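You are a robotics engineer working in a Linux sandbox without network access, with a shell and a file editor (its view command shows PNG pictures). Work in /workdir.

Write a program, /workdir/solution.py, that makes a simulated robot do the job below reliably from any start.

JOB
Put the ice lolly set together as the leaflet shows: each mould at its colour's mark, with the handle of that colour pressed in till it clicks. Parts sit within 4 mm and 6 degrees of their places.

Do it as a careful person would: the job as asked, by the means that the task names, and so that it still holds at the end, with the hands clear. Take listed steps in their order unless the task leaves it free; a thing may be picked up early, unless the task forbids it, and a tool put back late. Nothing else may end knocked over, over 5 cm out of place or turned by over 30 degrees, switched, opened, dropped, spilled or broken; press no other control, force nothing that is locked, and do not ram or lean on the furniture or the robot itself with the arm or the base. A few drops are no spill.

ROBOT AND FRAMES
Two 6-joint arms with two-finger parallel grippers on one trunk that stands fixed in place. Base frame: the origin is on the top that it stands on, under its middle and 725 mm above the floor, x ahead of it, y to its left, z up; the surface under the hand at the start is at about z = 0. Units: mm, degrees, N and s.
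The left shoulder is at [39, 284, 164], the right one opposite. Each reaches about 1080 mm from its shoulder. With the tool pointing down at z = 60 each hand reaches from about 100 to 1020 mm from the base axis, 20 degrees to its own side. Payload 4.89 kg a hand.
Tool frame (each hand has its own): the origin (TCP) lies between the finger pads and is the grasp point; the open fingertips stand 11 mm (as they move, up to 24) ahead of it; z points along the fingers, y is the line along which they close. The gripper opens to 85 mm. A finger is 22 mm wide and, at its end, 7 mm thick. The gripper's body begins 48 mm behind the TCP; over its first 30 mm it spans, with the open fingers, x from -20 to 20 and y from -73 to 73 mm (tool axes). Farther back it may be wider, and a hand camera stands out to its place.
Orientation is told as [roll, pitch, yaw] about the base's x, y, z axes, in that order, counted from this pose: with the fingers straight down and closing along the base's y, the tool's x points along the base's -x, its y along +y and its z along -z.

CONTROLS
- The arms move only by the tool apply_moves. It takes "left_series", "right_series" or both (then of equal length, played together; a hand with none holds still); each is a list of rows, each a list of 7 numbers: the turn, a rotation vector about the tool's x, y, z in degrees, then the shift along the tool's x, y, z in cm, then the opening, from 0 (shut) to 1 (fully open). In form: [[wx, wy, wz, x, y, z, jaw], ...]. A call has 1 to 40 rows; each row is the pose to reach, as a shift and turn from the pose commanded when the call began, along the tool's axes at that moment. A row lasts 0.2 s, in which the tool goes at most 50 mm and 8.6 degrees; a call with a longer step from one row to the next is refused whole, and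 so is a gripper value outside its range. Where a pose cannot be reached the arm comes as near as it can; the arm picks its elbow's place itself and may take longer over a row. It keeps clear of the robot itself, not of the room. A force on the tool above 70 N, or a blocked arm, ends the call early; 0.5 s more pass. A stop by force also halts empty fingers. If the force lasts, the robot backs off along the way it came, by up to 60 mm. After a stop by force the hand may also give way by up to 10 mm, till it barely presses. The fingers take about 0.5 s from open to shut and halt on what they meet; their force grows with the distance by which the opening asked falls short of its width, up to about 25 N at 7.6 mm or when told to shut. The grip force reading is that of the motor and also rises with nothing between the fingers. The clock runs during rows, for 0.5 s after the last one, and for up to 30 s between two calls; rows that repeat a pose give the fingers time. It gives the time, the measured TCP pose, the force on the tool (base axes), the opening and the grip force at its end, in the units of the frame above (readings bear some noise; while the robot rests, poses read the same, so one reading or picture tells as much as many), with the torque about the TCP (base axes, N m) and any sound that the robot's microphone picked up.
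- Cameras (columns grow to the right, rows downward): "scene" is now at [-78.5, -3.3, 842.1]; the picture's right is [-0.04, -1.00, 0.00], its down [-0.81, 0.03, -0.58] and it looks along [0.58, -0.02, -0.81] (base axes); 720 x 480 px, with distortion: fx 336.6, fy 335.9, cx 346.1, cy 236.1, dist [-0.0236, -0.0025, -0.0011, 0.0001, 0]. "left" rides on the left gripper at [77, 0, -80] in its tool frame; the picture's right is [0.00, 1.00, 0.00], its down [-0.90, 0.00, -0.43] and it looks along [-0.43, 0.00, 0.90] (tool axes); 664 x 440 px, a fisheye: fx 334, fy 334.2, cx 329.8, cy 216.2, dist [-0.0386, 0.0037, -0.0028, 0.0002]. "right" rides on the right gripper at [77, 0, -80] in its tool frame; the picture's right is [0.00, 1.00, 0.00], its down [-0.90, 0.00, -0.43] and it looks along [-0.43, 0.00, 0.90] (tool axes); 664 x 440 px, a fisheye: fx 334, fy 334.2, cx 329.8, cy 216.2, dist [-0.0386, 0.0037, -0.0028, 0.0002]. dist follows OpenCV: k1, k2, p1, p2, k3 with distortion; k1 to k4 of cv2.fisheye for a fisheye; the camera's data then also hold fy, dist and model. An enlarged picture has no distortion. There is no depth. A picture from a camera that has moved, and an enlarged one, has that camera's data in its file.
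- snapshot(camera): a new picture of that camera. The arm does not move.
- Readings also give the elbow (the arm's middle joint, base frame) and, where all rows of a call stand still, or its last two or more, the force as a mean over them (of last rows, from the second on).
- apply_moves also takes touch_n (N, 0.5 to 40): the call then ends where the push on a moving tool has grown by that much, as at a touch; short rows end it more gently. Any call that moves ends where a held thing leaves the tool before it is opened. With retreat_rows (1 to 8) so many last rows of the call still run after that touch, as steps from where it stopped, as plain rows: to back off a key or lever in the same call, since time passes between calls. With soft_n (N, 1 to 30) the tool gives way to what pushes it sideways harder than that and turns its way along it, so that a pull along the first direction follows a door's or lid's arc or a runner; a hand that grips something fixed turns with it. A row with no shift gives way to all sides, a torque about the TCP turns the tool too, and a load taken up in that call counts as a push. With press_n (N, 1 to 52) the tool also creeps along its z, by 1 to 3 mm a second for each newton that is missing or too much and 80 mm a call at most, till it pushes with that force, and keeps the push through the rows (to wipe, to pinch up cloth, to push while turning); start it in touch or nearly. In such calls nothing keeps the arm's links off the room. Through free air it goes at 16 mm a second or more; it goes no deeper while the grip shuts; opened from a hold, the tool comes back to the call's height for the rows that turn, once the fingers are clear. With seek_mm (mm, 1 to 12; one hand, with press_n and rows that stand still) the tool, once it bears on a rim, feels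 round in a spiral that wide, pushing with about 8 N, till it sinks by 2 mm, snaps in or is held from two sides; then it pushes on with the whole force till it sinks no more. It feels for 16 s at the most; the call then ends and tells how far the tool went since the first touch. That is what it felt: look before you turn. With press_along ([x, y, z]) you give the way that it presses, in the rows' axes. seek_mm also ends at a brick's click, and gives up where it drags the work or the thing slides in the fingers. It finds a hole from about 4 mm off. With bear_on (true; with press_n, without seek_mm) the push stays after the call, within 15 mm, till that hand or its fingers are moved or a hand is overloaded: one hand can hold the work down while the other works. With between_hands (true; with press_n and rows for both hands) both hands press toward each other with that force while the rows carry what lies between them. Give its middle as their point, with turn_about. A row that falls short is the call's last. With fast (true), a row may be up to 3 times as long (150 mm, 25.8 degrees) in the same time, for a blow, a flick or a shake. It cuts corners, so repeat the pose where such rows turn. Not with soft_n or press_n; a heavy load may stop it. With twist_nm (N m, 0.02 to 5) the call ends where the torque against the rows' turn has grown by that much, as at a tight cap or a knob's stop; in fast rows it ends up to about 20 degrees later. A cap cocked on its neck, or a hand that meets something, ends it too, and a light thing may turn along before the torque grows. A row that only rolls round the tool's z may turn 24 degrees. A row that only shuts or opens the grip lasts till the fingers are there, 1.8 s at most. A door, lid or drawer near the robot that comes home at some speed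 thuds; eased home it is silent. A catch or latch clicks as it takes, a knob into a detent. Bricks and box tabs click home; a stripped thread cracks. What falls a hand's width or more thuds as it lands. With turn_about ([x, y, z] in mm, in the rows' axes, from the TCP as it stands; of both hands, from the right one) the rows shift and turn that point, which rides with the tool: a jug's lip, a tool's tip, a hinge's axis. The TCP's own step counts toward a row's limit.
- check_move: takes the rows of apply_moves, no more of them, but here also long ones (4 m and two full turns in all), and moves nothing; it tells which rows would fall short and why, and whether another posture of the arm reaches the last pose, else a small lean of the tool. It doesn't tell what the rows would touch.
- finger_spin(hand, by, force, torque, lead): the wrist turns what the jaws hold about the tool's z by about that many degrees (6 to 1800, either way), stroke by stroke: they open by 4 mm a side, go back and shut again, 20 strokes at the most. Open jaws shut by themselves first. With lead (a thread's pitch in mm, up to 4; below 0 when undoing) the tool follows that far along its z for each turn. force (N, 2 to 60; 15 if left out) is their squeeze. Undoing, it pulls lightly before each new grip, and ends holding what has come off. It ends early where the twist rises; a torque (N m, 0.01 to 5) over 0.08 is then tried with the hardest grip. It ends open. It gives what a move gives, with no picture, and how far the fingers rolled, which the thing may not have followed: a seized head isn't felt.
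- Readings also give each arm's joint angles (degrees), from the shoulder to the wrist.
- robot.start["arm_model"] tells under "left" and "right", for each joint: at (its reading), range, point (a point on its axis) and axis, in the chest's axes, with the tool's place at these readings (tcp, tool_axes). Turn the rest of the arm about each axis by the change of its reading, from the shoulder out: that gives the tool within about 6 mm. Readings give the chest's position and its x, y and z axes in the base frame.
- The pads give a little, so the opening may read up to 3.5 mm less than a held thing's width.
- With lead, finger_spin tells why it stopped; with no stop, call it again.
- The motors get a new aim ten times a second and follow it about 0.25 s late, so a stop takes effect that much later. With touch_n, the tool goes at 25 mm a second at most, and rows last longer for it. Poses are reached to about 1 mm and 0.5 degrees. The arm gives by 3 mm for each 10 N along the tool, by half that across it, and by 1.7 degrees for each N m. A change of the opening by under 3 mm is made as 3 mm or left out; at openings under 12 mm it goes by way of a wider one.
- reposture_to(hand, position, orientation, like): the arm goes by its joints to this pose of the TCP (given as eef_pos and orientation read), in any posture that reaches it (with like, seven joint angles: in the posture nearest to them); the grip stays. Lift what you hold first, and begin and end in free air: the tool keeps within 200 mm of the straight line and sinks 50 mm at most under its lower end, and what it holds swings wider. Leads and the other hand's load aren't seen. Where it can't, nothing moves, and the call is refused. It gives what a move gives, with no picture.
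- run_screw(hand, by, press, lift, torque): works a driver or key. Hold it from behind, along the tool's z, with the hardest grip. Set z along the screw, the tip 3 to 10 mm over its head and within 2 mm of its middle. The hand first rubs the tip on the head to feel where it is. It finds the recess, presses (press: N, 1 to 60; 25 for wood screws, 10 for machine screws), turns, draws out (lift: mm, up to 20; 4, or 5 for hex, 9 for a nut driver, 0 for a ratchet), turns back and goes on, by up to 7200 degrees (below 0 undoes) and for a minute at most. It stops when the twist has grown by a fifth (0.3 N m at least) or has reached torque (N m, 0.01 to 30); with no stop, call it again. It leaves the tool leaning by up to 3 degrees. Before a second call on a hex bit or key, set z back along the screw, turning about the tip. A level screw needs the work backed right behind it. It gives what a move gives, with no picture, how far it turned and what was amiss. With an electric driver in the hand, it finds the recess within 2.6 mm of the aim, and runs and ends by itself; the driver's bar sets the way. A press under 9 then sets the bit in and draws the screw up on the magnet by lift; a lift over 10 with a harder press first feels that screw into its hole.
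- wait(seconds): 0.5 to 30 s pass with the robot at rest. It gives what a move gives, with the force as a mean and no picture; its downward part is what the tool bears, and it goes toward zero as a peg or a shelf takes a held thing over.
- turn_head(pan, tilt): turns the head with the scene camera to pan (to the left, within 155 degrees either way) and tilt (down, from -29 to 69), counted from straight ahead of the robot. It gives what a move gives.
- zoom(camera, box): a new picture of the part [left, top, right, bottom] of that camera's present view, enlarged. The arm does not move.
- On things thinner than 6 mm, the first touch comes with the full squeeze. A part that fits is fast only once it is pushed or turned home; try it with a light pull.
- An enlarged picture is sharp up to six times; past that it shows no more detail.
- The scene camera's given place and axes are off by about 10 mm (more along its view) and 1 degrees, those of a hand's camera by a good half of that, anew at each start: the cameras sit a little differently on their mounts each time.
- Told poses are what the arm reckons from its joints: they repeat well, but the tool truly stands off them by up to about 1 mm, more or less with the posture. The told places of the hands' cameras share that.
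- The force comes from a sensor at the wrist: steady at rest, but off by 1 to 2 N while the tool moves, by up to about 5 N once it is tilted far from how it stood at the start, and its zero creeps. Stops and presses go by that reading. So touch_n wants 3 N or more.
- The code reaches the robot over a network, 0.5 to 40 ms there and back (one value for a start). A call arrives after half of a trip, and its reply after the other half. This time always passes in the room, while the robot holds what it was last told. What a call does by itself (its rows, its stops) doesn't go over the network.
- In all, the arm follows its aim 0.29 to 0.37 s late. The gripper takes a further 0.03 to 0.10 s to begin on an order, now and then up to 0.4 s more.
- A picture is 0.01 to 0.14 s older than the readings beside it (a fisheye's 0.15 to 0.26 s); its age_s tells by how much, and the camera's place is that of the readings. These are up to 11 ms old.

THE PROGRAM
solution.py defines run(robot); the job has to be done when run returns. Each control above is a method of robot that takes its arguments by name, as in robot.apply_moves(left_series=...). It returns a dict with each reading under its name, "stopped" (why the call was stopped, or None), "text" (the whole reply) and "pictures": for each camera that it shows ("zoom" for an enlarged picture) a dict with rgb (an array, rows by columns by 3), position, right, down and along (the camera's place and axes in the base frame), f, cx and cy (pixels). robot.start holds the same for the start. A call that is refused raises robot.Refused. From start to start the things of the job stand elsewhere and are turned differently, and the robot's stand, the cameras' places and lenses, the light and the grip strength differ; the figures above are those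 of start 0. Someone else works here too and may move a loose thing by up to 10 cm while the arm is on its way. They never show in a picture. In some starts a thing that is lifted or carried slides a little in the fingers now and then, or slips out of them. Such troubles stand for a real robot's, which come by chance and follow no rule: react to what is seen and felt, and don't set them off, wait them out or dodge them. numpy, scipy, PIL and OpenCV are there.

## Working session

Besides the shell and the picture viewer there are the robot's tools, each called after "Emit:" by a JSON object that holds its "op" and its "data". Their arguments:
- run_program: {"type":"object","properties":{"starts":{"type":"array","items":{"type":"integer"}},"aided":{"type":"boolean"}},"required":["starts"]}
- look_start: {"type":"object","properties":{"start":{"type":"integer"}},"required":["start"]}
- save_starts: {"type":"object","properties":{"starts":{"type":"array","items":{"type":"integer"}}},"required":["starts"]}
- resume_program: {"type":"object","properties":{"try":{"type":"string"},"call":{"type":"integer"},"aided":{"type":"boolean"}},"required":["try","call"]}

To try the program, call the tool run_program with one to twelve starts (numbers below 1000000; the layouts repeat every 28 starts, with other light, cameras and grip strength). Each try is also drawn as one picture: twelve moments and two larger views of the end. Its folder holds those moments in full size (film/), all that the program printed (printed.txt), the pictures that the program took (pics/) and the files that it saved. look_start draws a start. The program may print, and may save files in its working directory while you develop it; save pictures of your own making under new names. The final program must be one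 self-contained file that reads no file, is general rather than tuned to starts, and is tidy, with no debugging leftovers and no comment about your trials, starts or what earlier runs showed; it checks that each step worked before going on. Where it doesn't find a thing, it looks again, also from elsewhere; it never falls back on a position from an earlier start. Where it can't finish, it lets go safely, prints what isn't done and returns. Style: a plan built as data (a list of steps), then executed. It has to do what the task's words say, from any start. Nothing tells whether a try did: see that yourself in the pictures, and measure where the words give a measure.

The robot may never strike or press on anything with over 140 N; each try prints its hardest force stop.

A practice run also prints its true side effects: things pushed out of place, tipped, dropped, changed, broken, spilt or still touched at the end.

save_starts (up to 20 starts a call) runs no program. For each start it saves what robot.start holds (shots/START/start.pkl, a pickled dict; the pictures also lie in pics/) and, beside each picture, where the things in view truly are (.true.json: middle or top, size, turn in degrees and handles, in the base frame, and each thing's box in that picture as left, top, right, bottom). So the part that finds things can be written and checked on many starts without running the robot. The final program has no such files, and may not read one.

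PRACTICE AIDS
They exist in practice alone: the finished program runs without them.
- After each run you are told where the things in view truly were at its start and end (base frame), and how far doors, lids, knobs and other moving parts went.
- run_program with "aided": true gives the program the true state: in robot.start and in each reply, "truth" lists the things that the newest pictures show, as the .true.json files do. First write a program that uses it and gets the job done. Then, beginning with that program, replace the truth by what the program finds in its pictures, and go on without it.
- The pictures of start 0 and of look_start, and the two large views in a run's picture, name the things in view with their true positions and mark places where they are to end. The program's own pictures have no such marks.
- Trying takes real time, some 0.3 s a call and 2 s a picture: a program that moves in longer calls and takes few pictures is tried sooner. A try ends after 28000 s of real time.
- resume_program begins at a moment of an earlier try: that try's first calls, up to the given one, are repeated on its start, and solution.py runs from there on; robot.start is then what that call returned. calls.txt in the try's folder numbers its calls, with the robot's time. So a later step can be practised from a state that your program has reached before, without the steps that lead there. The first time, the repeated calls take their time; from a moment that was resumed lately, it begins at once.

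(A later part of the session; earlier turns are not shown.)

```bash
cd /workdir && cat src/30_sight.py
```

```text
# ---------------------------------------------------------------- seeing

HUES = {"red": (0, 17), "orange": (28, 12), "yellow": (56, 14), "green": (122, 30),
        "teal": (177, 26), "blue": (219, 19), "purple": (280, 32)}
BOARD_TINT = np.array([0.66, 1, 1.015])
REST_LEVELS = np.array([0.0, BOARD_TOP, STAND_FLOOR, 46, FRAME_TOP, RACK_TOP, 94])


def ramp(value, low, high):
    return np.clip((value - low) / (high - low), 0, 1)


def freely(mm, degrees):
    """A spread: the likely motions of a thing as columns of shift and turn."""
    return np.diag([mm, mm, mm, degrees, degrees, degrees])


def sliding(mm, degrees=0):
    return np.diag([mm, mm, 0, 0, 0, degrees])


def slipping(thing, tool):
    """The spread of a part between the pads: it may sink and swing, and a handle may roll on its knob."""
    pivots = [tool.R[:, 1], tool.R[:, 0] * (thing.kind == "handle")]
    swings = [np.r_[np.radians(np.cross(pivot, -36 * thing.pose.z)), pivot] for pivot in pivots]
    return 4 * np.column_stack([np.r_[Z, 0 * Z], *swings])


def grid(span, step):
    steps = np.arange(-span, span + step / 2, step)
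    return np.array([(x, y, 0.0) for x in steps for y in steps])


class Camera:
    """A camera and how it truly sits on its mount."""

    def __init__(self, name):
        self.name, self.mount, self.gains, self.calibrated = name, level(0, 0, 0, 0), 1.0, False


class View:
    """One undistorted picture, where it was taken from, and the balls that covered the robot then."""

    def __init__(self, picture, camera, robot_balls):
        self.camera, self.robot_balls = camera, robot_balls
        self.told = tool_pose(*(np.array(picture[key], float) for key in ("position", "along", "down")))
        self.f, self.centre = picture["f"], np.array([picture["cx"], picture["cy"]])
        self.rgb = cv2.GaussianBlur(np.asarray(picture["rgb"], np.float32) / 255, (0, 0), 0.8)
        self.maps = {}

    @property
    def pose(self):
        return self.told * self.camera.mount

    def project(self, points):
        q = self.pose.local(points)
        return self.centre + self.f * q[..., :2] / np.maximum(q[..., 2:], 1.0)

    def sample(self, image, points):
        """The image at a table of points in the room; not a number outside the picture."""
        pixels = np.clip(self.project(points), -9, 9999).astype(np.float32)
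        return cv2.remap(image, pixels, None, cv2.INTER_LINEAR, borderValue=(np.nan,) * 4)

    def balance(self, board):
        """Takes out the camera's colour cast, which shows in the tint of the board at that pose."""
        top = board.points([grid(140, 10) * (1, 2.3, 0) + BOARD_TOP * Z])
        samples = self.sample(self.rgb, top)[self.sample(self.likeness("teal"), top) > 0.3]
        if len(samples) > 30:
            gains = BOARD_TINT / np.median(samples, 0)
            self.camera.gains = gains / gains.min()
        self.rgb, self.maps = np.minimum(self.rgb * self.camera.gains, 1).astype(np.float32), {}

    def likeness(self, colour):
        """For each pixel, how much it looks like the colour."""
        if colour not in self.maps:
            hue, saturation, value = cv2.split(cv2.cvtColor(self.rgb, cv2.COLOR_RGB2HSV))
            if colour == "dark":
                self.maps[colour] = 2 * (1 - self.rgb.mean(-1))
            elif colour == "white":
                self.maps[colour] = ramp(saturation, 0.35, 0.03) * ramp(value, 0.2, 0.4)
            else:
                middle, width = HUES[colour]
                saturation = saturation * (1 + ramp(value, 0.8, 1) * (0.5 if colour == "orange" else 1))
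                strength = {"orange": ramp(saturation * (1 - hue / 60), 0.18, 0.48),
                            "teal": ramp(saturation, 0.08, 0.22), "green": ramp(saturation, 0.15, 0.4),
                            "purple": ramp(saturation, 0.15, 0.35)}.get(colour, ramp(saturation, 0.3, 0.6))
                near = ramp(np.abs((hue - middle + 180) % 360 - 180), width + 3, width - 3)
                self.maps[colour] = near * strength * ramp(value, 0.07, 0.18)
        return self.maps[colour]

    def in_line_with_robot(self, points):
        centres = self.robot_balls[:, :3] - self.pose.p
        depth = unit(points - self.pose.p) @ centres.T
        return ((depth > 0) & (dot(centres, centres) - depth ** 2 < self.robot_balls[:, 3] ** 2)).any(1)


class Scene:
    """The things on the table, and the fitting of their outlines to pictures."""

    def __init__(self):
        self.board, self.stand, self.frame, self.leaflet = new_board(), new_stand(), new_frame(), new_leaflet()
        self.moulds = {colour: new_mould(colour) for colour in COLOURS}
        self.handles = {colour: new_handle(colour) for colour in COLOURS}
        self.parts = [*self.moulds.values(), *self.handles.values()]
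        self.neck, self.keep_out = new_neck(), new_keep_out()
        self.things = [self.board, self.stand, self.frame, self.leaflet] + self.parts

    def known(self, *leaving_out):
        return [thing for thing in self.things if thing.pose is not None and thing not in leaving_out]

    def visible_outline(self, view, thing):
        """The outline where nothing hides it and nothing of its own colour lies behind."""
        eye = view.pose.p
        points, out, colours = thing.outline(thing.pose, eye)
        shown = np.isfinite(view.sample(view.rgb, points[None])[0, :, 0]) & ~view.in_line_with_robot(points + out)
        for other in self.known(thing) if shown.any() else ():
            for colour, entry in other.entries(eye, points + 1.5 * out):
                shown &= (entry > 0.98) & ((colours != colour) | np.isinf(entry))
        return points[shown], out[shown], colours[shown]

    def shows(self, view, thing):
        return len(self.visible_outline(view, thing)[0]) > 60

    def edges(self, view, thing, reach):
        """For each outline point: how far out the picture's edge lies (mm), and the pixels per mm."""
        points, out, colours = self.visible_outline(view, thing)
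        scale = np.linalg.norm(view.project(points + out) - view.project(points), axis=1)
        miss = np.full(len(points), np.nan)
        for colour in set(colours):
            chosen = np.flatnonzero(colours == colour)
            pixels = np.ceil(max(reach * np.median(scale[chosen]), 3))
            steps = np.arange(-pixels - 3, pixels + 3.1, 0.5)
            line = points[chosen, None] + (steps / scale[chosen, None])[..., None] * out[chosen, None]
            rgb, like = view.sample(view.rgb, line), view.sample(view.likeness(colour), line)
            contrast = np.linalg.norm(rgb[:, 5:-7] - rgb[:, 7:-5], axis=-1)
            drop = np.maximum(like[:, :-12] - like[:, 12:] - 0.06, 0)
            score = np.nan_to_num(contrast * np.sqrt(drop))
            rows, best = np.arange(len(score)), (score * (1 - 0.6 * (steps[6:-6] / pixels) ** 2)).argmax(1)
            before, peak, after = (score[rows, np.clip(best + k, 0, score.shape[1] - 1)] for k in (-1, 0, 1))
            offset = steps[6 + best] + 0.25 * (after - before) / np.maximum(2 * peak - before - after, 1e-6)
            found = (peak > 0.008) & (np.abs(offset - steps[6 + best]) < 1) & (np.abs(steps[6 + best]) < pixels)
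            miss[chosen[found]] = (offset / scale[chosen])[found]
        return points, out, miss, scale

    def adjust(self, views, spreads, reaches, camera=None):
        """Moves things, each within about its spread, and a camera's mount till outlines meet edges."""
        motions = block_diag(*spreads.values(), freely(10, 1) * bool(camera))
        total = np.zeros(motions.shape[1])
        for reach in reaches:
            rows, misses, scales = [], [], []
            for view, (k, thing) in product(views, enumerate(spreads)):
                points, out, miss, scale = self.edges(view, thing, reach)
                slope = np.zeros((len(points), len(motions)))
                slope[:, 6 * k:6 * k + 6] = np.c_[out, np.radians(np.cross(points - thing.pose.p, out))]
                if view.camera is camera:
                    eye = view.pose
                    slope[:, -6:] = -np.c_[out @ eye.R, np.radians(np.cross(points - eye.p, out)) @ eye.R]
                found = np.isfinite(miss)
                rows.append((slope * scale[:, None])[found] @ motions)
                misses.append((miss * scale)[found])
                scales.append(scale[found])
            rows, misses, step = np.vstack(rows), np.concatenate(misses), 0 * total
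            for share in (0.6, 0.4, 0.25, 0.25):
                slack = np.maximum(share * reach * np.concatenate(scales), 0.6)
                weighted = rows.T / (1 + ((misses - rows @ step) / slack) ** 2) ** 1.5
                step = np.linalg.solve(weighted @ rows + np.eye(len(step)), weighted @ misses - total)
            total += step
            *nudges, remount = (motions @ step).reshape(-1, 6)
            for thing, nudge in zip(spreads, nudges):
                thing.pose = thing.pose.nudged(nudge)
            if camera:
                camera.mount = camera.mount * Pose(remount[:3], turn(remount[3:]))

    def support(self, views, thing):
        """The share of the thing's visible outline that lies on edges; 0 where too little of it shows."""
        miss, scale = np.hstack([self.edges(view, thing, 2)[2:] for view in views])
        return np.mean(np.abs(miss) < np.maximum(1.5 / scale, 0.9)) if len(miss) > 25 else 0.0

    def match(self, views, thing, guesses, shifts):
        """For each guess the shift at which the thing's colour stops best at its outline, best first."""
        results = []
        for guess in guesses:
            score = np.zeros(len(shifts))
            for view in views:
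                points, out, colours = thing.outline(guess, view.pose.p)
                chosen = np.flatnonzero(colours == thing.colour)[::1 + len(points) // 80]
                gap = max(0.6 * np.linalg.norm(shifts[1] - shifts[0]), 1.5 * view.pose.local(guess.p)[2] / view.f)
                inside, outside = (view.sample(view.likeness(thing.colour), shifts[:, None] + rim[chosen])
                                   for rim in (points - gap * out, points + gap * out))
                score += np.nan_to_num(inside - outside).mean(1)
            results.append((score.max(), guess.shifted(shifts[score.argmax()])))
        return [pose for _, pose in sorted(results, key=lambda result: -result[0])]

    def settle(self, views, thing, guesses, spread, reaches, enough=0.5, plenty=0.8):
        """Fits the thing from each guess and keeps the best fit; tells whether the pictures bear it out."""
        fits = [(enough, thing.pose, False)]
        for guess in guesses:
            thing.pose = guess
            self.adjust(views, {thing: spread}, reaches)
            fits.append((self.support(views, thing), thing.pose, True))
            if fits[-1][0] > plenty:
                break
        _, thing.pose, found = max(fits, key=lambda fit: fit[0])
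        return found

    def flat_guess(self, view, thing, height, around, yaws, span=450, cell=4.0):
        """Where a flat thing's pattern fits best into the picture as seen from above."""
        def table(half):
            points = grid(half, cell)
            return points.reshape(2 * [round(len(points) ** 0.5)] + [3])

        ground, patch = table(span) + around * (1, 1, 0), table(cell * (np.abs(thing.skin).max() * 1.2 // cell))
        like = view.likeness(thing.colour) - (thing.colour == "white") * view.likeness("teal")
        top = np.nan_to_num(view.sample(like, ground + (height + thing.solids[0].pose.p[2]) * Z))
        for other in self.known(thing):
            if other.colour == thing.colour:
                top[other.plan_view(other.pose.local(ground))] = 0
        inside = thing.plan_view(patch).astype(np.float32)
        border = cv2.dilate(inside, np.ones((9, 9))) - inside
        pattern, middle = inside / inside.sum() - border / border.sum(), (len(patch) - 1) / 2
        fits = []
        for yaw in yaws:
            turned = cv2.warpAffine(pattern, cv2.getRotationMatrix2D((middle, middle), yaw, 1), pattern.shape)
            score = cv2.filter2D(top, -1, turned, borderType=cv2.BORDER_CONSTANT)
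            fits.append((score.max(), *ground.reshape(-1, 3)[score.argmax(), :2], height, yaw))
        return level(*max(fits)[1:])

    def colour_spots(self, views, colour, count=20):
        """The places over the table where the views agree on a part-sized patch of the colour."""
        ground = self.board.pose.points(np.stack(np.mgrid[-600:200:5.0, -760:760:5.0, 0:1], -1)[:, :, 0])
        spots = []
        for height in (20, 48, 76, 104):
            seen = np.array([view.sample(view.likeness(colour), ground + height * Z) for view in views])
            top = (np.nansum(seen, 0) / (np.isfinite(seen).sum(0) + 0.3)).astype(np.float32)
            patch = cv2.GaussianBlur(top, (0, 0), 2) - cv2.GaussianBlur(top, (0, 0), 9)
            peaks = (patch == cv2.dilate(patch, np.ones((9, 9)))) & (patch > 0.05)
            spots += zip(patch[peaks], ground[peaks] + height * Z)
        return [place for _, place in sorted(spots, key=lambda spot: -spot[0])[:count]]

    def part_guesses(self, views, thing):
        """Where the views suggest a mould or a handle: upright first, then lying or leaning."""
        spots = self.colour_spots(views, thing.colour)
        for tilts in ((0,), (90, 60), (30,)) if thing.kind == "mould" else ((0,), (110, 73), (35, 150)):
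            axes = [turn(heading(yaw) * tilt) @ Z for tilt in tilts for yaw in range(0, 360, 30 if tilt else 360)]
            guesses = []
            for spot, axis in product(spots, axes):
                pose = Pose(spot, upright_to(axis))
                drops = REST_LEVELS - thing.foot(pose)
                guesses += [pose.shifted(drop * Z) for drop in drops if abs(drop) < 16]
            guesses = self.match(views, thing, guesses, grid(16, 4))
            yield from islice((guess for guess in guesses if self.vacant(thing, guess)), 4)

    def find_part(self, views, thing):
        if self.settle(views, thing, self.part_guesses(views, thing), freely(6, 6), (6, 3, 2), 0.55, 0.7):
            self.comes_to_rest(views, thing)

    def vacant(self, thing, pose):
        core = pose.points(np.outer((-20, 0, 20) if thing.kind == "mould" else (18, 26, 34), Z))
        return all(other.distance(core, np.full(3, 9.0)).min() > 5 for other in self.known(thing) if other.round)

    def follow_part(self, views, thing):
        """Finds a part again near where it was last seen."""
        near = self.match(views, thing, [thing.pose.shifted(rise * Z) for rise in (0, -8, 8)], grid(10, 2))
        return self.settle(views, thing, near[:2] + [thing.pose], freely(5, 5), (4, 2, 1.5))

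    def floor_under(self, thing):
        """The height at which the part's lower end would rest where it is."""
        if thing.kind == "handle" and thing.pose.z[2] > 0.5:
            return RACK_TOP - 44
        for ground, height in ((self.stand, STAND_FLOOR), (self.board, BOARD_TOP)):
            if ground.pose and (np.abs(ground.pose.local(thing.pose.p)) < ground.solids[0].half)[:2].all():
                return height
        return 0.0

    def comes_to_rest(self, views, thing):
        """Tries the part as standing or lying straight on what is under it; keeps that where it fits about as well."""
        axes = [Z, thing.lying(thing.pose.z)] + [-Z] * (thing.kind == "mould")
        axis = min(axes, key=lambda axis: angle(axis, thing.pose.z))
        straight = Pose(thing.pose.p, upright_to(axis))
        sight = sum(unit(thing.pose.p - view.pose.p) for view in views)
        drop = self.floor_under(thing) - thing.foot(straight)
        if angle(axis, thing.pose.z) > 8 or abs(drop) > 9:
            return False
        enough = max(0.5, self.support(views, thing) - 0.15)
        return self.settle(views, thing, [straight.shifted(drop * sight / sight[2])], sliding(5, 2), (4, 2, 1.5), enough)

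    def trace_holes(self, views):
        """Refines the seated frame by the faint shade in its holes, as far as that shows."""
        shades = [Rod("dark", 18.5, 4, 4.1, y=y) for y in SLOTS]
        shaded, self.frame.pose = replace(self.frame, solids=self.frame.solids + shades), None
        self.adjust(views, {shaded: sliding(0.5, 0.05)}, (2, 1.5, 1))
        self.frame.pose = shaded.pose

    def tell_ends(self, views, part):
        """Turns the part end for end if the views say so; tells whether they are clear about it."""
        reverse = Pose(part.pose.at(0, 0, 20 * (part.kind == "handle")), upright_to(-part.pose.z))
        if part.kind == "handle":
            enough = self.support(views, part) + 0.08
            self.settle(views, part, [reverse] if enough < 0.9 else [], freely(5, 5), (6, 3, 1.5), enough)
            return self.support(views, part) > 0.65
        evidence = self.mouth_evidence(views, part)
        part.pose = reverse if evidence < 0 else part.pose
        return abs(evidence) > 0.08

    def mouth_evidence(self, views, mould):
        """How clearly the end that the mould's axis points to, and not the other, shows a dark bore in a light rim."""
        evidence, radii = 0.0, np.array([4, 8, 11, 14.5, 15.3, 16.1])
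        for view, end in product(views, (-1, 1)):
            rings = mould.pose.points(circle(12) * radii[:, None, None] + 36 * end * Z)
            sight = view.pose.p - rings.mean((0, 1))
            facing, light = end * dot(mould.pose.z, unit(sight)), view.sample(view.rgb, rings).max(-1)
            hidden = [entry < 1 for other in self.known(mould) for _, entry in other.entries(view.pose.p, rings[2])]
            if (facing > max(0.3, 0.5 * np.linalg.norm(sight) / view.f) and np.isfinite(light).all()
                    and not np.any(hidden + [view.in_line_with_robot(rings[2])])):
                bore, rim = np.percentile(light[:3], 25), np.percentile(light[3:].max(0), 25)
                evidence += end * facing * np.clip(0.78 - bore / (rim + 1e-3), -0.25, 0.35)
        return evidence

    def read_marks(self, views):
        """Each colour's place along the stand, from the marks on one of its rims."""
        readings = []
        for side in (-1, 1):
            spots = np.array([[(side * RIM_OFFSET, y + along, STAND_RIM) for along in (-6, 0, 6)] for y in SLOTS])
            seen = np.array([[view.sample(view.likeness(colour), self.stand.pose.points(spots)).mean(1)
                              for view in views] for colour in COLOURS])
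            scores = np.nansum(seen, 1) / np.maximum(np.isfinite(seen).sum(1), 1)
            colours, slots = linear_sum_assignment(-scores)
            readings.append((np.sort(scores[colours, slots])[1], side, slots))
        second_faintest, side, slots = max(readings, key=lambda reading: reading[0])
        if second_faintest < 0.1:
            raise Trouble("the colour marks could not be read")
        self.stand.solids = new_stand().solids + [Block(colour, (side * RIM_OFFSET, y, STAND_RIM - 3.8), (2.2, 11, 4))
                                                  for colour, y in zip(COLOURS, SLOTS[slots])]
        return dict(zip(COLOURS, SLOTS[slots]))
```

```bash
cd /workdir && cat src/40_arm.py src/45_plan.py
```

```text
# ---------------------------------------------------------------- moving

FULL_OPENING, RELEASE_SPARE, AMPLE_GAP = 85.0, 12.0, 15.0
LINK_BALLS = (14, 26, 4, 3, 12, 4, 4, 3)


@dataclass
class Handling:
    """How a kind of thing is taken: grips are tool poses in its own axes, the best liked at the lowest cost."""
    width: float
    least_width: float
    lift: float
    entry: float
    spins: tuple
    grips: Pose
    costs: np.ndarray


def round_grips(top, *families):
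    """The grip from straight above at that height, and families of others: leans, heights and setbacks."""
    options = [(0, top, 0)] + [(side * lean, height, back) for family in families
                               for side, lean, height, back in product((1, -1), *family)]
    lean, height, back = np.array(options, float).T
    along = heading(lean)[:, [1, 2, 0]] * (1, 1, -1)
    costs = np.sqrt(np.abs(lean)) + (lean / 25) ** 2 + 3 * (lean < 0) + back / 3 + (top - height) / 10
    return range(0, 360, 15), tool_pose(height[:, None] * Z - back[:, None] * along, along, Y), costs


def frame_grips():
    y, z, roll = np.array(list(product((0, -52, 52), (12, 18, 21, 23), (0, -8, 8, -16, 16, -24, 24)))).T
    across = heading(roll)[:, [0, 2, 1]]
    along = np.cross(Y, across)
    grips = tool_pose(y[:, None] * Y - (z - 25 * np.abs(across[:, 2]))[:, None] * along, along, across)
    return (0, 180), grips, np.abs(y) / 10 + z - 12 + np.abs(roll) / 3


def leaflet_grips():
    y, lean, flip = np.array(list(product(range(-180, 181, 30), range(-40, 41, 10), (-1, 1)))).T
    normal, _, up = turn(-Y * SHEET_LEAN).T
    along = heading(lean)[:, :2] @ np.array([-up, Y])
    grips = tool_pose(SHEET_FOOT * X + (SHEET_HEIGHT + 2) * up + y[:, None] * Y, along, flip[:, None] * normal)
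    return (0,), grips, np.abs(y) / 40 + np.abs(lean) / 10


MOULD_GRIPS = (range(15, 91, 15), (29, 20, 8), (0, 7, 14)), ((105, 120, 135), (8, -20), (0, 7, 14))
HANDLE_GRIPS = (((15, 30, 45), (38,), (0, 8)), (range(60, 136, 15), (27, 31), (11, 16, 19)),
                (range(60, 136, 15), (-22,), (8, 16)))
HANDLING = {"mould": Handling(35, 28, 96, 38, *round_grips(29, *MOULD_GRIPS)),
            "handle": Handling(18, 5, 100, 50, *round_grips(38, *HANDLE_GRIPS)),
            "frame": Handling(50, 43, 60, 14, *frame_grips()),
            "leaflet": Handling(3, -1, 50, 0, *leaflet_grips())}


def way_out(thing, tool):
    return -tool.z if thing.kind == "leaflet" else Z


def crowding(gaps):
    """A cost that grows as the gaps narrow and is infinite at a contact."""
    return np.where(gaps.min(-1) < 0, np.inf, 4 * np.sqrt(((1 - gaps / AMPLE_GAP) ** 4).sum(-1)))


class Arm:
    def __init__(self, robot, side, scene):
        self.robot, self.side, self.scene, self.camera = robot, side, scene, Camera(side)
        self.linkage = Linkage(np.add(robot.start["chest position"], robot.start["arm_model"][side]["point"][0]))
        self.other = self.held = self.grasp = self.taken_at = None
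        self.parked = False
        self.read(robot.start)
        self.note_bulk()
        self.opening, self.rest_joints = min(self.width, FULL_OPENING), (-10, 0)

    def read(self, reply):
        position, angles, self.force, self.width, self.joints = (
            np.array(reply[f"{self.side}_{name}"], float)
            for name in ("eef_pos", "orientation", "force", "width", "joint angles"))
        self.pose = Pose(position, Rotation.from_euler("xyz", angles, degrees=True).as_matrix() * (-1, 1, -1))

    def balls(self, poses, opening):
        """Centres and radii of balls that cover hand and arm at each pose, and the joints' slack."""
        _, slack, links = self.linkage.solve(poses)
        hand = hand_balls(opening)
        centres, radii = [poses.points(hand[:, :3])], [hand[:, 3]]
        for (a, b, radius), count in zip(links, LINK_BALLS):
            centres.append(np.linspace(a, b, count, axis=-2))
            radii.append(np.full(count, radius))
        return np.concatenate(centres, -2), np.concatenate(radii), slack

    def note_bulk(self):
        """Notes the room that the arm takes up where it rests while the other one works."""
        solids = [Block("other", (a + b) / 2, (r, r, np.linalg.norm(b - a) / 2 + r), R=upright_to(b - a))
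                  for a, b, r in self.linkage.solve(self.pose)[2]]
        solids.append(Block("other", self.pose.at(20, 0, -90), (90, 75, 115), R=self.pose.R))
        self.bulk = Thing("arm", "other", solids, level(0, 0, 0, 0), margin=15)

    def gaps(self, poses, opening):
        """For each pose, the spare room of the joints and of every ball; at fingers and load it counts triple."""
        centres, radii, slack = self.balls(poses, opening)
        radii = radii + np.interp(radii, (8, 25, 32), (0, 3, 8))
        if self.held:
            load = self.grasp.points(self.held.coarse_skin)
            centres, radii = np.concatenate([centres, poses.points(load)], 1), np.r_[radii, np.full(len(load), 6)]
        points = centres.reshape(-1, 3)
        free = np.minimum(np.tile(radii + AMPLE_GAP, len(poses)), points[:, 2])
        for thing in self.scene.known(self.held) + [self.scene.neck, self.scene.keep_out, self.other.bulk]:
            free = thing.distance(points, free)
        gaps = (free.reshape(len(poses), -1) - radii) * np.where(radii < 10, 3, 1)
        return np.minimum(np.c_[gaps, slack], AMPLE_GAP)

    def cost(self, poses, opening, shifts=(0,)):
        """How crowded the arm is at worst at each pose, shifted in each of these ways."""
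        cost = np.where(self.linkage.solve(poses)[1] < 0, np.inf, 0.0)
        for shift in shifts:
            left = np.isfinite(cost)
            if left.any():
                cost[left] = np.maximum(cost[left], crowding(self.gaps(poses.shifted(shift)[left], opening)))
        return cost

    def effort(self, poses):
        return (np.abs(self.linkage.roll(poses) - self.linkage.roll(self.pose)) + angle(poses.z, self.pose.z)) / 90

    def holds(self, thing, pose, grips, spare):
        """For each grip, the best tool pose to hold the thing at this pose, and its cost."""
        how = HANDLING[thing.kind]
        if thing.round:
            across = np.cross(Z, pose.z) if abs(pose.z[2]) < 0.98 else self.scene.stand.pose.R[:, 0]
            pose = tool_pose(pose.p, pose.z, across)
        tools = stack([pose * level(0, 0, 0, spin) * grips for spin in how.spins])
        shifts = [way_out(thing, tools) * how.lift * share for share in (0, 1, 0.5, 0.2)]
        with supposing(thing, pose):
            cost = (self.cost(tools, how.width + spare, shifts) + self.effort(tools)).reshape(-1, len(grips))
        return tools[cost.argmin(0) * len(grips) + np.arange(len(grips))], cost.min(0)

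    def route(self, start, goal):
        """Stops on a free way to the goal: straight, over the top, or by a place farther off."""
        ends = minimum_filter1d(self.gaps(stack([start, goal]), self.width).min(0), 3)
        heights = np.add.outer((0, 30, 70, 130, 200), sorted((start.p[2], goal.p[2]))[::-1]).ravel()
        ways = [[]] + [[end.shifted(Z * (height - end.p[2])) for end in (start, goal)] for height in heights]
        middle = self.linkage.line(start, goal)
        middle = middle[len(middle) // 2]
        for far, rise, yaw in product((80, 180), (30, 130), range(0, 360, 45)):
            aside = middle.shifted(far * heading(yaw) + Z * rise)
            ways += [[aside], [start.shifted(Z * rise), aside, goal.shifted(Z * rise)]]
        narrow = []
        for way in ways:
            stops = [start, *way, goal]
            gaps = self.gaps(stack(list(map(self.linkage.line, stops, stops[1:]))), self.width).min(0)
            if (gaps >= np.minimum(ends, 10) - 2).all():
                return stops[1:]
            if (gaps >= np.minimum(ends, 0) - 2).all():
                narrow.append((gaps.min().round(), stops[1:]))
        return max(narrow, key=lambda way: way[0])[1] if narrow else None

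    def can_pass(self, *stops):
        return all(map(self.route, (self.pose, *stops), stops))

    def move(self, goal, opening=None, step=40.0, rest=1, **guard):
        """Goes straight to the goal. A stop is a trouble unless it is what the guard asks for."""
        self.opening, self.parked = self.opening if opening is None else opening, False
        poses = stack([self.linkage.line(self.pose, goal, step, 7.5)] + [goal] * rest)
        for first in range(0, len(poses), 40):
            rows = self.pose.inverse() * poses[first:first + 40]
            rows = np.c_[Rotation.from_matrix(rows.R).as_rotvec(degrees=True), rows.p / 10,
                         np.full(len(rows), self.opening / FULL_OPENING)]
            reply = self.robot.apply_moves(**{f"{self.side}_series": rows.round(4).tolist()}, **guard)
            self.read(reply)
            if self.held:
                self.held.pose = self.pose * self.grasp
                self.held.clicked |= bool(guard and re.search("heard:.*(snap|click)", reply["text"]))
                if "left the tool" in reply["text"] or self.width < HANDLING[self.held.kind].least_width:
                    thing, self.held = self.held, None
                    raise Lost(thing, "slipped out of the fingers")
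            if reply["stopped"]:
                break
        if not guard and (reply["stopped"] or np.linalg.norm(self.pose.p - goal.p) > 8):
            raise Trouble(f"the {self.side} arm did not arrive ({reply['stopped']})")
        return reply

    def travel(self, goal):
        stops = self.route(self.pose, goal)
        if stops is None:
            raise NoRoom(f"the {self.side} arm has no free way")
        for stop in stops:
            if np.linalg.norm(stop.p - self.pose.p) > 0.3 or np.abs(stop.R - self.pose.R).max() > 0.003:
                self.move(stop)

    def travel_to_best(self, poses, costs):
        """Goes to the cheapest of the poses that has a free way, and tells which it was."""
        costs = costs + self.cost(poses, self.width) + self.effort(poses)
        for k in np.argsort(costs)[:8]:
            if np.isfinite(costs[k]) and self.can_pass(poses[k]):
                self.travel(poses[k])
                return k
        raise NoRoom(f"the {self.side} arm finds no free place")

    def set_opening(self, opening):
        self.move(self.pose, opening, rest=3)

    def park(self):
        """Raises the hand high over its own side of the table."""
        if not self.parked:
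            swing, *_, roll = self.linkage.solve(self.pose)[0]
            options = np.array([*product((-20, -10, 0, 10, 20, 30, swing), (-10, 0, 10)), self.rest_joints])
            poses = stack([self.linkage.tool_at((s, a, 42 - a, 42, 90, np.clip(roll, -90, 90))) for s, a in options])
            self.rest_joints = options[self.travel_to_best(poses, np.abs(options - self.rest_joints).sum(1) / 20)]
            self.note_bulk()
            self.parked = True

    def lower(self, goal, touch=8.0, step=4.0):
        """Feels its way to the goal and tells how far short of it something stopped the tool."""
        start = self.pose.p
        self.move(goal, step=step, touch_n=touch)
        return dot(goal.p - self.pose.p, unit(goal.p - start))

    def press(self, force, **options):
        self.move(self.pose, rest=7, press_n=force, press_along=(-self.pose.R[2]).tolist(), **options)

    def ease_off(self, unloaded):
        """Rises till the tool bears no more than it did in free air."""
        for _ in range(6):
            load = self.force[2] - unloaded[2]
            if load < 4:
                break
            self.move(self.pose.shifted(Z * 0.35 * load), touch_n=40)

    def take(self, thing):
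        self.set_opening(0)
        if not HANDLING[thing.kind].least_width < self.width < HANDLING[thing.kind].width + 3:
            raise Lost(thing, "is not between the fingers")
        grasp = self.pose.inverse() * thing.pose
        if thing.round:
            grasp = Pose(grasp.p * (1, 0, 1), upright_to(grasp.z * (1, 0, 1)))
        self.held, self.grasp, self.taken_at = thing, grasp, thing.pose

    def can_press(self):
        """Whether the held handle sits deep and straight enough in the fingers to be pressed home."""
        return self.grasp.z[2] < -0.8 and abs(self.grasp.z[1]) < 0.09 and self.grasp.at(0, 0, 38)[2] < 11

    def release(self):
        thing, self.held = self.held, None
        self.set_opening(HANDLING[thing.kind].width + RELEASE_SPARE)
        self.move(self.pose.shifted(way_out(thing, self.pose) * HANDLING[thing.kind].lift), step=15)

    def unfold(self):
        """Brings an arm that starts bent over backward up, round and forward into its working posture."""
        swing, lean, _, bend, pitch, _, roll = self.joints
        if abs(swing - self.linkage.solve(self.pose)[0][0]) < 10:
            return
        for s, a, b, share in ((swing, (lean - 15) / 2, (bend + 27) / 2, 1), (swing, -15, 27, 1),
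                               (0.67 * swing, -15, 27, 0.67), (0.4 * swing, -5, 20, 0.4), (20, 0, 35, 0.1)):
            pose = self.linkage.tool_at((s, a, b, a + b, 90, self.linkage.side * roll * share))
            angles = Rotation.from_matrix(pose.R * (-1, 1, -1)).as_euler("xyz", degrees=True)
            reply = self.robot.reposture_to(hand=self.side, position=pose.p.tolist(), orientation=angles.tolist(),
                                            like=[float(q) for q in (s, a, 0, b, a + b, 90, roll * share)])
            self.read(reply)
            self.note_bulk()
            if reply["stopped"]:
                raise Trouble(f"the {self.side} arm could not unfold ({reply['stopped']})")


@contextmanager
def supposing(thing, pose, margin=0.0):
    before, thing.pose, thing.margin = (thing.pose, thing.margin), pose, margin
    try:
        yield
    finally:
        thing.pose, thing.margin = before


# ---------------------------------------------------------------- choosing how to move a thing

RELAY_SPOTS = ((-70, 60), (-45, -60), (90, -250), (-110, 60), (30, -260))


@dataclass
class Transfer:
    arm: Arm
    goal: Pose
    pick: Pose
    put: Pose
    spare: float
    cost: float


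def cheapest(transfers):
    return min((t for t in transfers if t and np.isfinite(t.cost)), key=lambda t: t.cost, default=None)


def best_transfer(arms, thing, goal):
    """The arm and the grip with which the thing is best taken to the goal, or None; the first arm is preferred."""
    how, best = HANDLING[thing.kind], None
    for count, spare, good_enough in ((1, 20, 15), (None, 20, np.inf), (None, 10, np.inf)):
        for rank, arm in enumerate(arms):
            picks, taking = arm.holds(thing, thing.pose, how.grips[:count], spare)
            usable = np.flatnonzero(np.isfinite(taking))
            if not len(usable):
                continue
            puts, leaving = arm.holds(thing, goal, how.grips[usable], RELEASE_SPARE)
            costs = taking[usable] + leaving + how.costs[usable] + 3 * rank
            for k in np.argsort(costs)[:7:3]:
                ends = picks[usable[k]], puts[k]
                lifted = [end.shifted(way_out(thing, end) * how.lift) for end in ends]
                if costs[k] < (best.cost if best else np.inf) and arm.can_pass(*lifted):
                    best = Transfer(arm, goal, *ends, spare, costs[k])
        if best and best.cost < good_enough:
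            break
    return best


def is_free(scene, arms, thing, pose, gap):
    """Whether the thing could rest at the pose with this gap to everything beside it."""
    points = pose.points(thing.skin)
    points[:, 2] = np.maximum(points[:, 2], points[:, 2].min() + gap + 1)
    others = scene.known(thing) + [scene.neck] + [arm.bulk for arm in arms]
    return all(other.distance(points, np.full(len(points), gap + 1.0)).min() > gap for other in others)


def best_relay(scene, arms, thing, goal):
    """A transfer to a free spot on the board from which the goal can be reached with a new grip."""
    options, grips = [], HANDLING[thing.kind].grips
    if not any(np.isfinite(arm.holds(thing, thing.pose, grips, 10)[1]).any() for arm in arms):
        return None
    for x, y in RELAY_SPOTS:
        for axis in [Z] * (thing.kind == "mould") + [thing.lying(Y), thing.lying(-Y)]:
            spot = scene.board.pose * Pose(np.array([x, y, 0.0]), upright_to(axis))
            spot = spot.shifted(Z * (BOARD_TOP - thing.foot(spot)))
            first = is_free(scene, [], thing, spot, 6) and best_transfer(arms, thing, spot)
            with supposing(thing, spot):
                second = first and best_transfer(arms, thing, goal)
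            if second:
                options.append(replace(first, cost=first.cost + second.cost))
        if options:
            break
    return cheapest(options)


def best_clearing(scene, arms, errands):
    """A slide of the leaflet that lets the first of the errands (thing, goal) be done, and most of the others."""
    leaflet, slides, options = scene.leaflet, [], []
    for distance in (60, 90, 120, 150, 180, -60, -120):
        places = (leaflet.pose * level(drift, distance, 0, 0) for drift in (0, -8, 8, -16, 16, -24))
        for aside in islice((place for place in places if is_free(scene, [], leaflet, place, 8)), 1):
            slide = best_transfer(arms, leaflet, aside)
            if slide and is_free(scene, [slide.arm.other], leaflet, aside, -15):
                slides.append(slide)
    for margin in (10, 0):
        for slide in slides:
            with supposing(leaflet, slide.goal, margin):
                transfers = [best_transfer(arms, *errand) for errand in errands]
            if transfers[0]:
                options.append(replace(slide, cost=slide.cost + sum(t.cost if t else 60 for t in transfers)))
        if options:
            break
    return cheapest(options)
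```

```bash
cd /workdir && sed -n 1,250p src/50_job.py
```

```text
# ---------------------------------------------------------------- the job

WHOLE_VIEW, TABLE_VIEW = [0, 0, 720, 480], [110, 80, 610, 413]
WIDE_VIEW, CLOSE_VIEW = [62, 0, 602, 358], [112, 0, 552, 290]
HAND_CAMERA, CLEAR_SIGHT = np.array([77.0, 0, -80]), unit(np.array([-0.22, 0, 1]))
SURVEY_SPOTS = ((0, 220, 270), (-30, 60, 230), (-30, -120, 260), (-40, -300, 310))
SEARCH_SPOTS = ((0, 0), (0, 300), (0, -300), (-230, 0), (-200, -450), (-200, 450), (50, -560), (50, 560))


class Job:
    def __init__(self, robot):
        self.robot, self.scene, self.head = robot, Scene(), Camera("scene")
        left, right = self.arms = [Arm(robot, side, self.scene) for side in ("left", "right")]
        left.other, right.other = right, left
        self.slots, self.leaflet_home = {}, None

    # Looking

    def look(self, camera, box=CLOSE_VIEW):
        picture = self.robot.zoom(camera=camera.name, box=box)["pictures"]["zoom"]
        balls = np.vstack([np.column_stack(arm.balls(arm.pose, arm.width)[:2]) for arm in self.arms])
        balls[:, 3] += 5 * (balls[:, 3] > 10)
        apart = np.linalg.norm(balls[:, :3] - picture["position"], axis=1) > balls[:, 3] + 25
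        view = View(picture, camera, balls[apart])
        if self.scene.board.pose:
            view.balance(self.scene.board.pose)
        return view

    def look_at(self, arm, target, distance, earlier=(), box=WIDE_VIEW):
        """A view of the target, as a list of one, from as new a side as the arm allows; empty if it allows none."""
        leans = [Z * 0] + [heading(yaw) * tilt for tilt in (20, 40) for yaw in range(0, 360, 45)]
        R = stack([tool_pose(0 * Z, turn(lean) @ -Z, heading(np.arange(0, 360, 30))) for lean in leans]).R
        poses = Pose(target - R @ (HAND_CAMERA + distance * CLEAR_SIGHT), R)
        costs = angle(poses.z, -Z) / 15
        for view in earlier:
            costs += 6 * np.exp(-angle(R[..., 1], view.pose.R[:, 0]) / 50)
            costs += 6 * np.exp(-angle(R @ CLEAR_SIGHT, target - view.pose.p) / 20)
        try:
            arm.travel_to_best(poses, costs)
        except NoRoom:
            return []
        return [self.look(arm.camera, box)]

    def find_flat(self, views, thing, heights, guesses=()):
        """Looks for the frame or the stand anywhere at these heights, and then at the guesses."""
        scene, board = self.scene, self.scene.board.pose
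        spread = freely(10, 4) if thing is scene.frame and self.slots else sliding(20, 4)
        patterns = (scene.flat_guess(view, thing, height, board.p, yaw_of(board) + np.arange(-90, 90, 3))
                    for view, height in product(views, heights))
        return scene.settle(views, thing, chain(patterns, guesses), spread, (10, 6, 3, 2), 0.45 if self.slots else 0.25)

    def find_leaflet(self, views):
        scene, leaflet = self.scene, self.scene.leaflet
        if leaflet.pose is not None and scene.settle(views, leaflet, [leaflet.pose], sliding(10, 2), (12, 6, 3), 0.6):
            return
        guesses = [scene.board.pose * level(-300, y, 0, yaw) for y in (-200, 0, 200) for yaw in range(-45, 46, 5)]
        guesses = scene.match(views, leaflet, guesses, grid(120, 10))[:3]
        if not scene.settle(views, leaflet, guesses, sliding(20, 5), (20, 10, 5), 0.3):
            raise Trouble("the leaflet is not to be seen")

    def identify(self, views, thing):
        scene, before = self.scene, [thing.last_pose] if thing.last_pose else []
        if thing.round:
            if not scene.settle(views, thing, before, sliding(3), (4, 2), 0.65):
                scene.find_part(views, thing)
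            if thing.pose:
                scene.tell_ends(views, thing)
        elif thing is scene.frame:
            on_stand = [self.goal(thing).shifted(rise * Z) for rise in (0, 14) if scene.stand.pose]
            self.find_flat(views, thing, (25, FRAME_TOP - 4), before + on_stand)
        elif thing is scene.stand:
            under_frame = [level(*pose.p[:2], 0, yaw_of(pose)) for pose in [scene.frame.pose] if pose]
            self.find_flat(views, thing, (0,), before + under_frame)

    def search(self, things):
        """Looks for those not known: from the head, and with a hand where they were and then all over the table."""
        views, missing = [], [thing for thing in things if thing.pose is None]
        spots = [thing.last_pose.p for thing in missing[:2] if thing.last_pose]
        for spot in spots + [self.scene.board.pose.at(x, y, 0) for x, y in SEARCH_SPOTS]:
            for arm in self.arms[:] if missing else ():
                self.use(arm)
                new = self.look_at(arm, spot * (1, 1, 0) + 20 * Z, 330, views[-1:])
                if new:
                    views = views[-2:] + new
                    seen = [self.look(self.head, TABLE_VIEW)] + views
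                    for thing in missing:
                        self.identify(seen, thing)
                    missing = [thing for thing in missing if thing.pose is None]
                    break
        if missing:
            for thing in missing:
                thing.last_pose = None
            raise Trouble("not found: " + ", ".join(map(str, missing)))

    def catch_up(self):
        """Glances over the table from the head, and looks for whatever is no longer where it was."""
        scene, view = self.scene, self.look(self.head, TABLE_VIEW)
        moved = [thing for thing in scene.known(scene.board)
                 if scene.shows(view, thing) and scene.support([view], thing) < 0.15]
        if scene.leaflet in moved or scene.leaflet.pose is None:
            self.arms[0].park()
            self.find_leaflet([self.look(self.head, TABLE_VIEW)])
        for thing in moved:
            if thing is not scene.leaflet:
                thing.lose()
        self.search(moved)

    def examine(self, arm, thing, views):
        """Measures the thing from close by, and from more sides unless it simply stands."""
        scene = self.scene
        if not thing.round:
            if not scene.settle(views, thing, [thing.pose], freely(5, 2), (6, 3, 1.5, 1)):
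                raise Lost(thing, "is not where it was")
            return
        if not scene.follow_part(views, thing):
            raise Lost(thing, "is not where it was")
        if thing.pose.z[2] < 0.5 or not scene.comes_to_rest(views, thing):
            for _ in range(2):
                views += self.look_at(arm, thing.pose.p, 200, views, CLOSE_VIEW)
            scene.adjust(views, {thing: freely(8, 8)}, (8, 4, 2, 1.5))
            scene.comes_to_rest(views, thing)
        if not scene.tell_ends(views, thing):
            for end in (-1, 1):
                views += self.look_at(arm, thing.pose.at(0, 0, 90 * end), 170, views)
            scene.tell_ends(views, thing)

    # Handling

    def calibrate(self, arm, views):
        """Learns how a hand's camera sits, from these views of the set and from two close ones."""
        scene = self.scene
        landmarks = [thing for thing in scene.known(scene.leaflet) if thing.pose.z[2] > 0.999]
        scene.adjust(views, dict.fromkeys(landmarks, sliding(0)), (14, 10, 6, 3), arm.camera)
        close = []
        for _ in range(2):
            close += self.look_at(arm, (scene.frame.pose or scene.stand.pose).at(0, 104, 4), 135, close, CLOSE_VIEW)
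        scene.adjust(views + close, dict.fromkeys(landmarks[1:], sliding(2, 0.3)), (3, 2, 1), arm.camera)
        if scene.support(views + close, scene.stand) < 0.4:
            raise Trouble(f"the {arm.side} camera could not be calibrated")

    def use(self, arm):
        """Gives the table over to this arm."""
        if arm is not self.arms[0]:
            arm.other.park()
            self.arms.reverse()
        if not arm.camera.calibrated:
            views = []
            for y in (0, -100, -40):
                views += self.look_at(arm, self.scene.stand.pose.at(0, y, 20), 240, views)
            self.calibrate(arm, views or [self.look(arm.camera)])
            arm.camera.calibrated = True

    def anchor(self, thing):
        """What the thing sits on, and its place there."""
        if thing.kind == "handle":
            return self.scene.moulds[thing.colour], level(0, 0, 28, 0)
        if thing.kind == "mould":
            return self.scene.frame, level(0, self.slots[thing.colour], 2, 0)
        return self.scene.stand, level(0, 0, FRAME_TOP - 4, 0)

    def goal(self, thing):
        base, place = self.anchor(thing)
        return base.pose * place

    def is_home(self, thing):
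        goal = self.goal(thing)
        return (np.linalg.norm((thing.pose.p - goal.p) * (1, 1, 0.6)) < 3.5 and (thing.clicked or thing.kind != "handle")
                and angle(thing.pose.z, goal.z) < (6 if thing.round else 1.2))

    def choose(self, thing):
        """A transfer to the thing's place, if need be with the leaflet slid aside, or else to a handier spot."""
        scene, goal = self.scene, self.goal(thing)
        if not scene.vacant(thing, goal):
            raise Trouble(f"the place of the {thing} is taken")
        transfer = best_transfer(self.arms, thing, goal)
        if not transfer:
            blocked = [mould for mould in scene.known(thing) if mould.kind == "mould" and not self.is_home(mould)
                       and not best_transfer(self.arms, mould, self.goal(mould))]
            slide = best_clearing(scene, self.arms, [(part, self.goal(part)) for part in [thing] + blocked])
            if slide:
                self.leaflet_home = self.leaflet_home or scene.leaflet.pose
                self.slide_leaflet(slide)
                transfer = best_transfer(self.arms, thing, goal)
        transfer = transfer or thing.round and best_relay(scene, self.arms, thing, goal)
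        if not transfer:
            raise Trouble(f"no hand can get at the {thing}")
        return transfer

    def slide_leaflet(self, slide):
        arm, leaflet = slide.arm, self.scene.leaflet
        self.use(arm)
        arm.travel(slide.pick.shifted(-50 * slide.pick.z))
        arm.set_opening(35)
        if arm.lower(slide.pick, touch=4) > 5:
            raise Trouble("the fingers met something at the leaflet")
        arm.take(leaflet)
        arm.lower(slide.put, touch=12)
        arm.release()
        leaflet.pose = level(*leaflet.pose.p[:2], 0, yaw_of(leaflet.pose))
        arm.park()
        self.find_leaflet([self.look(self.head, TABLE_VIEW)])

    def pick_up(self, thing):
        """Lifts the thing and tells the transfer meant for it; None if it turns out to be in its place."""
        if thing.pose.z[2] < 0.9:
            views = self.look_at(self.arms[0], thing.pose.p, 230, box=CLOSE_VIEW)
            if views:
                self.examine(self.arms[0], thing, views)
        how, transfer = HANDLING[thing.kind], self.choose(thing)
        for _ in range(3):
            arm = transfer.arm
            self.use(arm)
            arm.travel(transfer.pick.shifted(Z * 0.8 * how.lift))
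            arm.set_opening(FULL_OPENING)
            self.examine(arm, thing, [self.look(arm.camera)])
            if self.is_home(thing):
                return None
            transfer = best_transfer([arm], thing, transfer.goal) or self.choose(thing)
            if transfer.arm is arm is self.arms[0] and not arm.parked:
                break
        else:
            raise Trouble(f"no steady plan for the {thing}")
        arm.set_opening(how.width + transfer.spare)
        arm.travel(transfer.pick.shifted(Z * 0.5 * how.lift))
        if arm.lower(transfer.pick, touch=6) > 3:
            raise Lost(thing, "is in the way of the fingers")
        arm.take(thing)
        arm.move(arm.pose.shifted(Z * how.lift), step=15)
        return transfer

    def aim(self, arm, goal):
        """The tool's pose that brings what it holds to the goal with the least turn."""
        thing = arm.held
        if thing.round:
            goal = Pose(goal.p, thing.pose.R @ upright_to(goal.z @ thing.pose.R))
        elif dot(goal.R[:, 0], thing.pose.R[:, 0]) < 0:
            goal = goal * level(0, 0, 0, 180)
        return goal * arm.grasp.inverse()

    def check_grasp(self, arm):
        """Looks whether the held thing has slid in the fingers, and notes how it sits now."""
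        scene, thing, views = self.scene, arm.held, [self.look(arm.camera)]
        before, ends = thing.pose, np.outer((-36, 10), Z)
        spread = slipping(thing, arm.pose) if thing.round else freely(4, 3)
        if not scene.settle(views, thing, [before], spread, (4, 2, 1), 0.6):
            swung = [arm.pose * Pose(0 * Z, turn(tilt)) * arm.grasp for tilt in grid(16, 8) * (0.8 * thing.round, 1.5, 0)]
            guesses = scene.match(views, thing, swung, np.outer(np.arange(0, 26, 2), -Z))[:8]
            scene.settle(views, thing, [before.shifted(-Z * sag) for sag in (0, 8, 16)] + guesses, spread, (4, 2, 1), 0.4)
```

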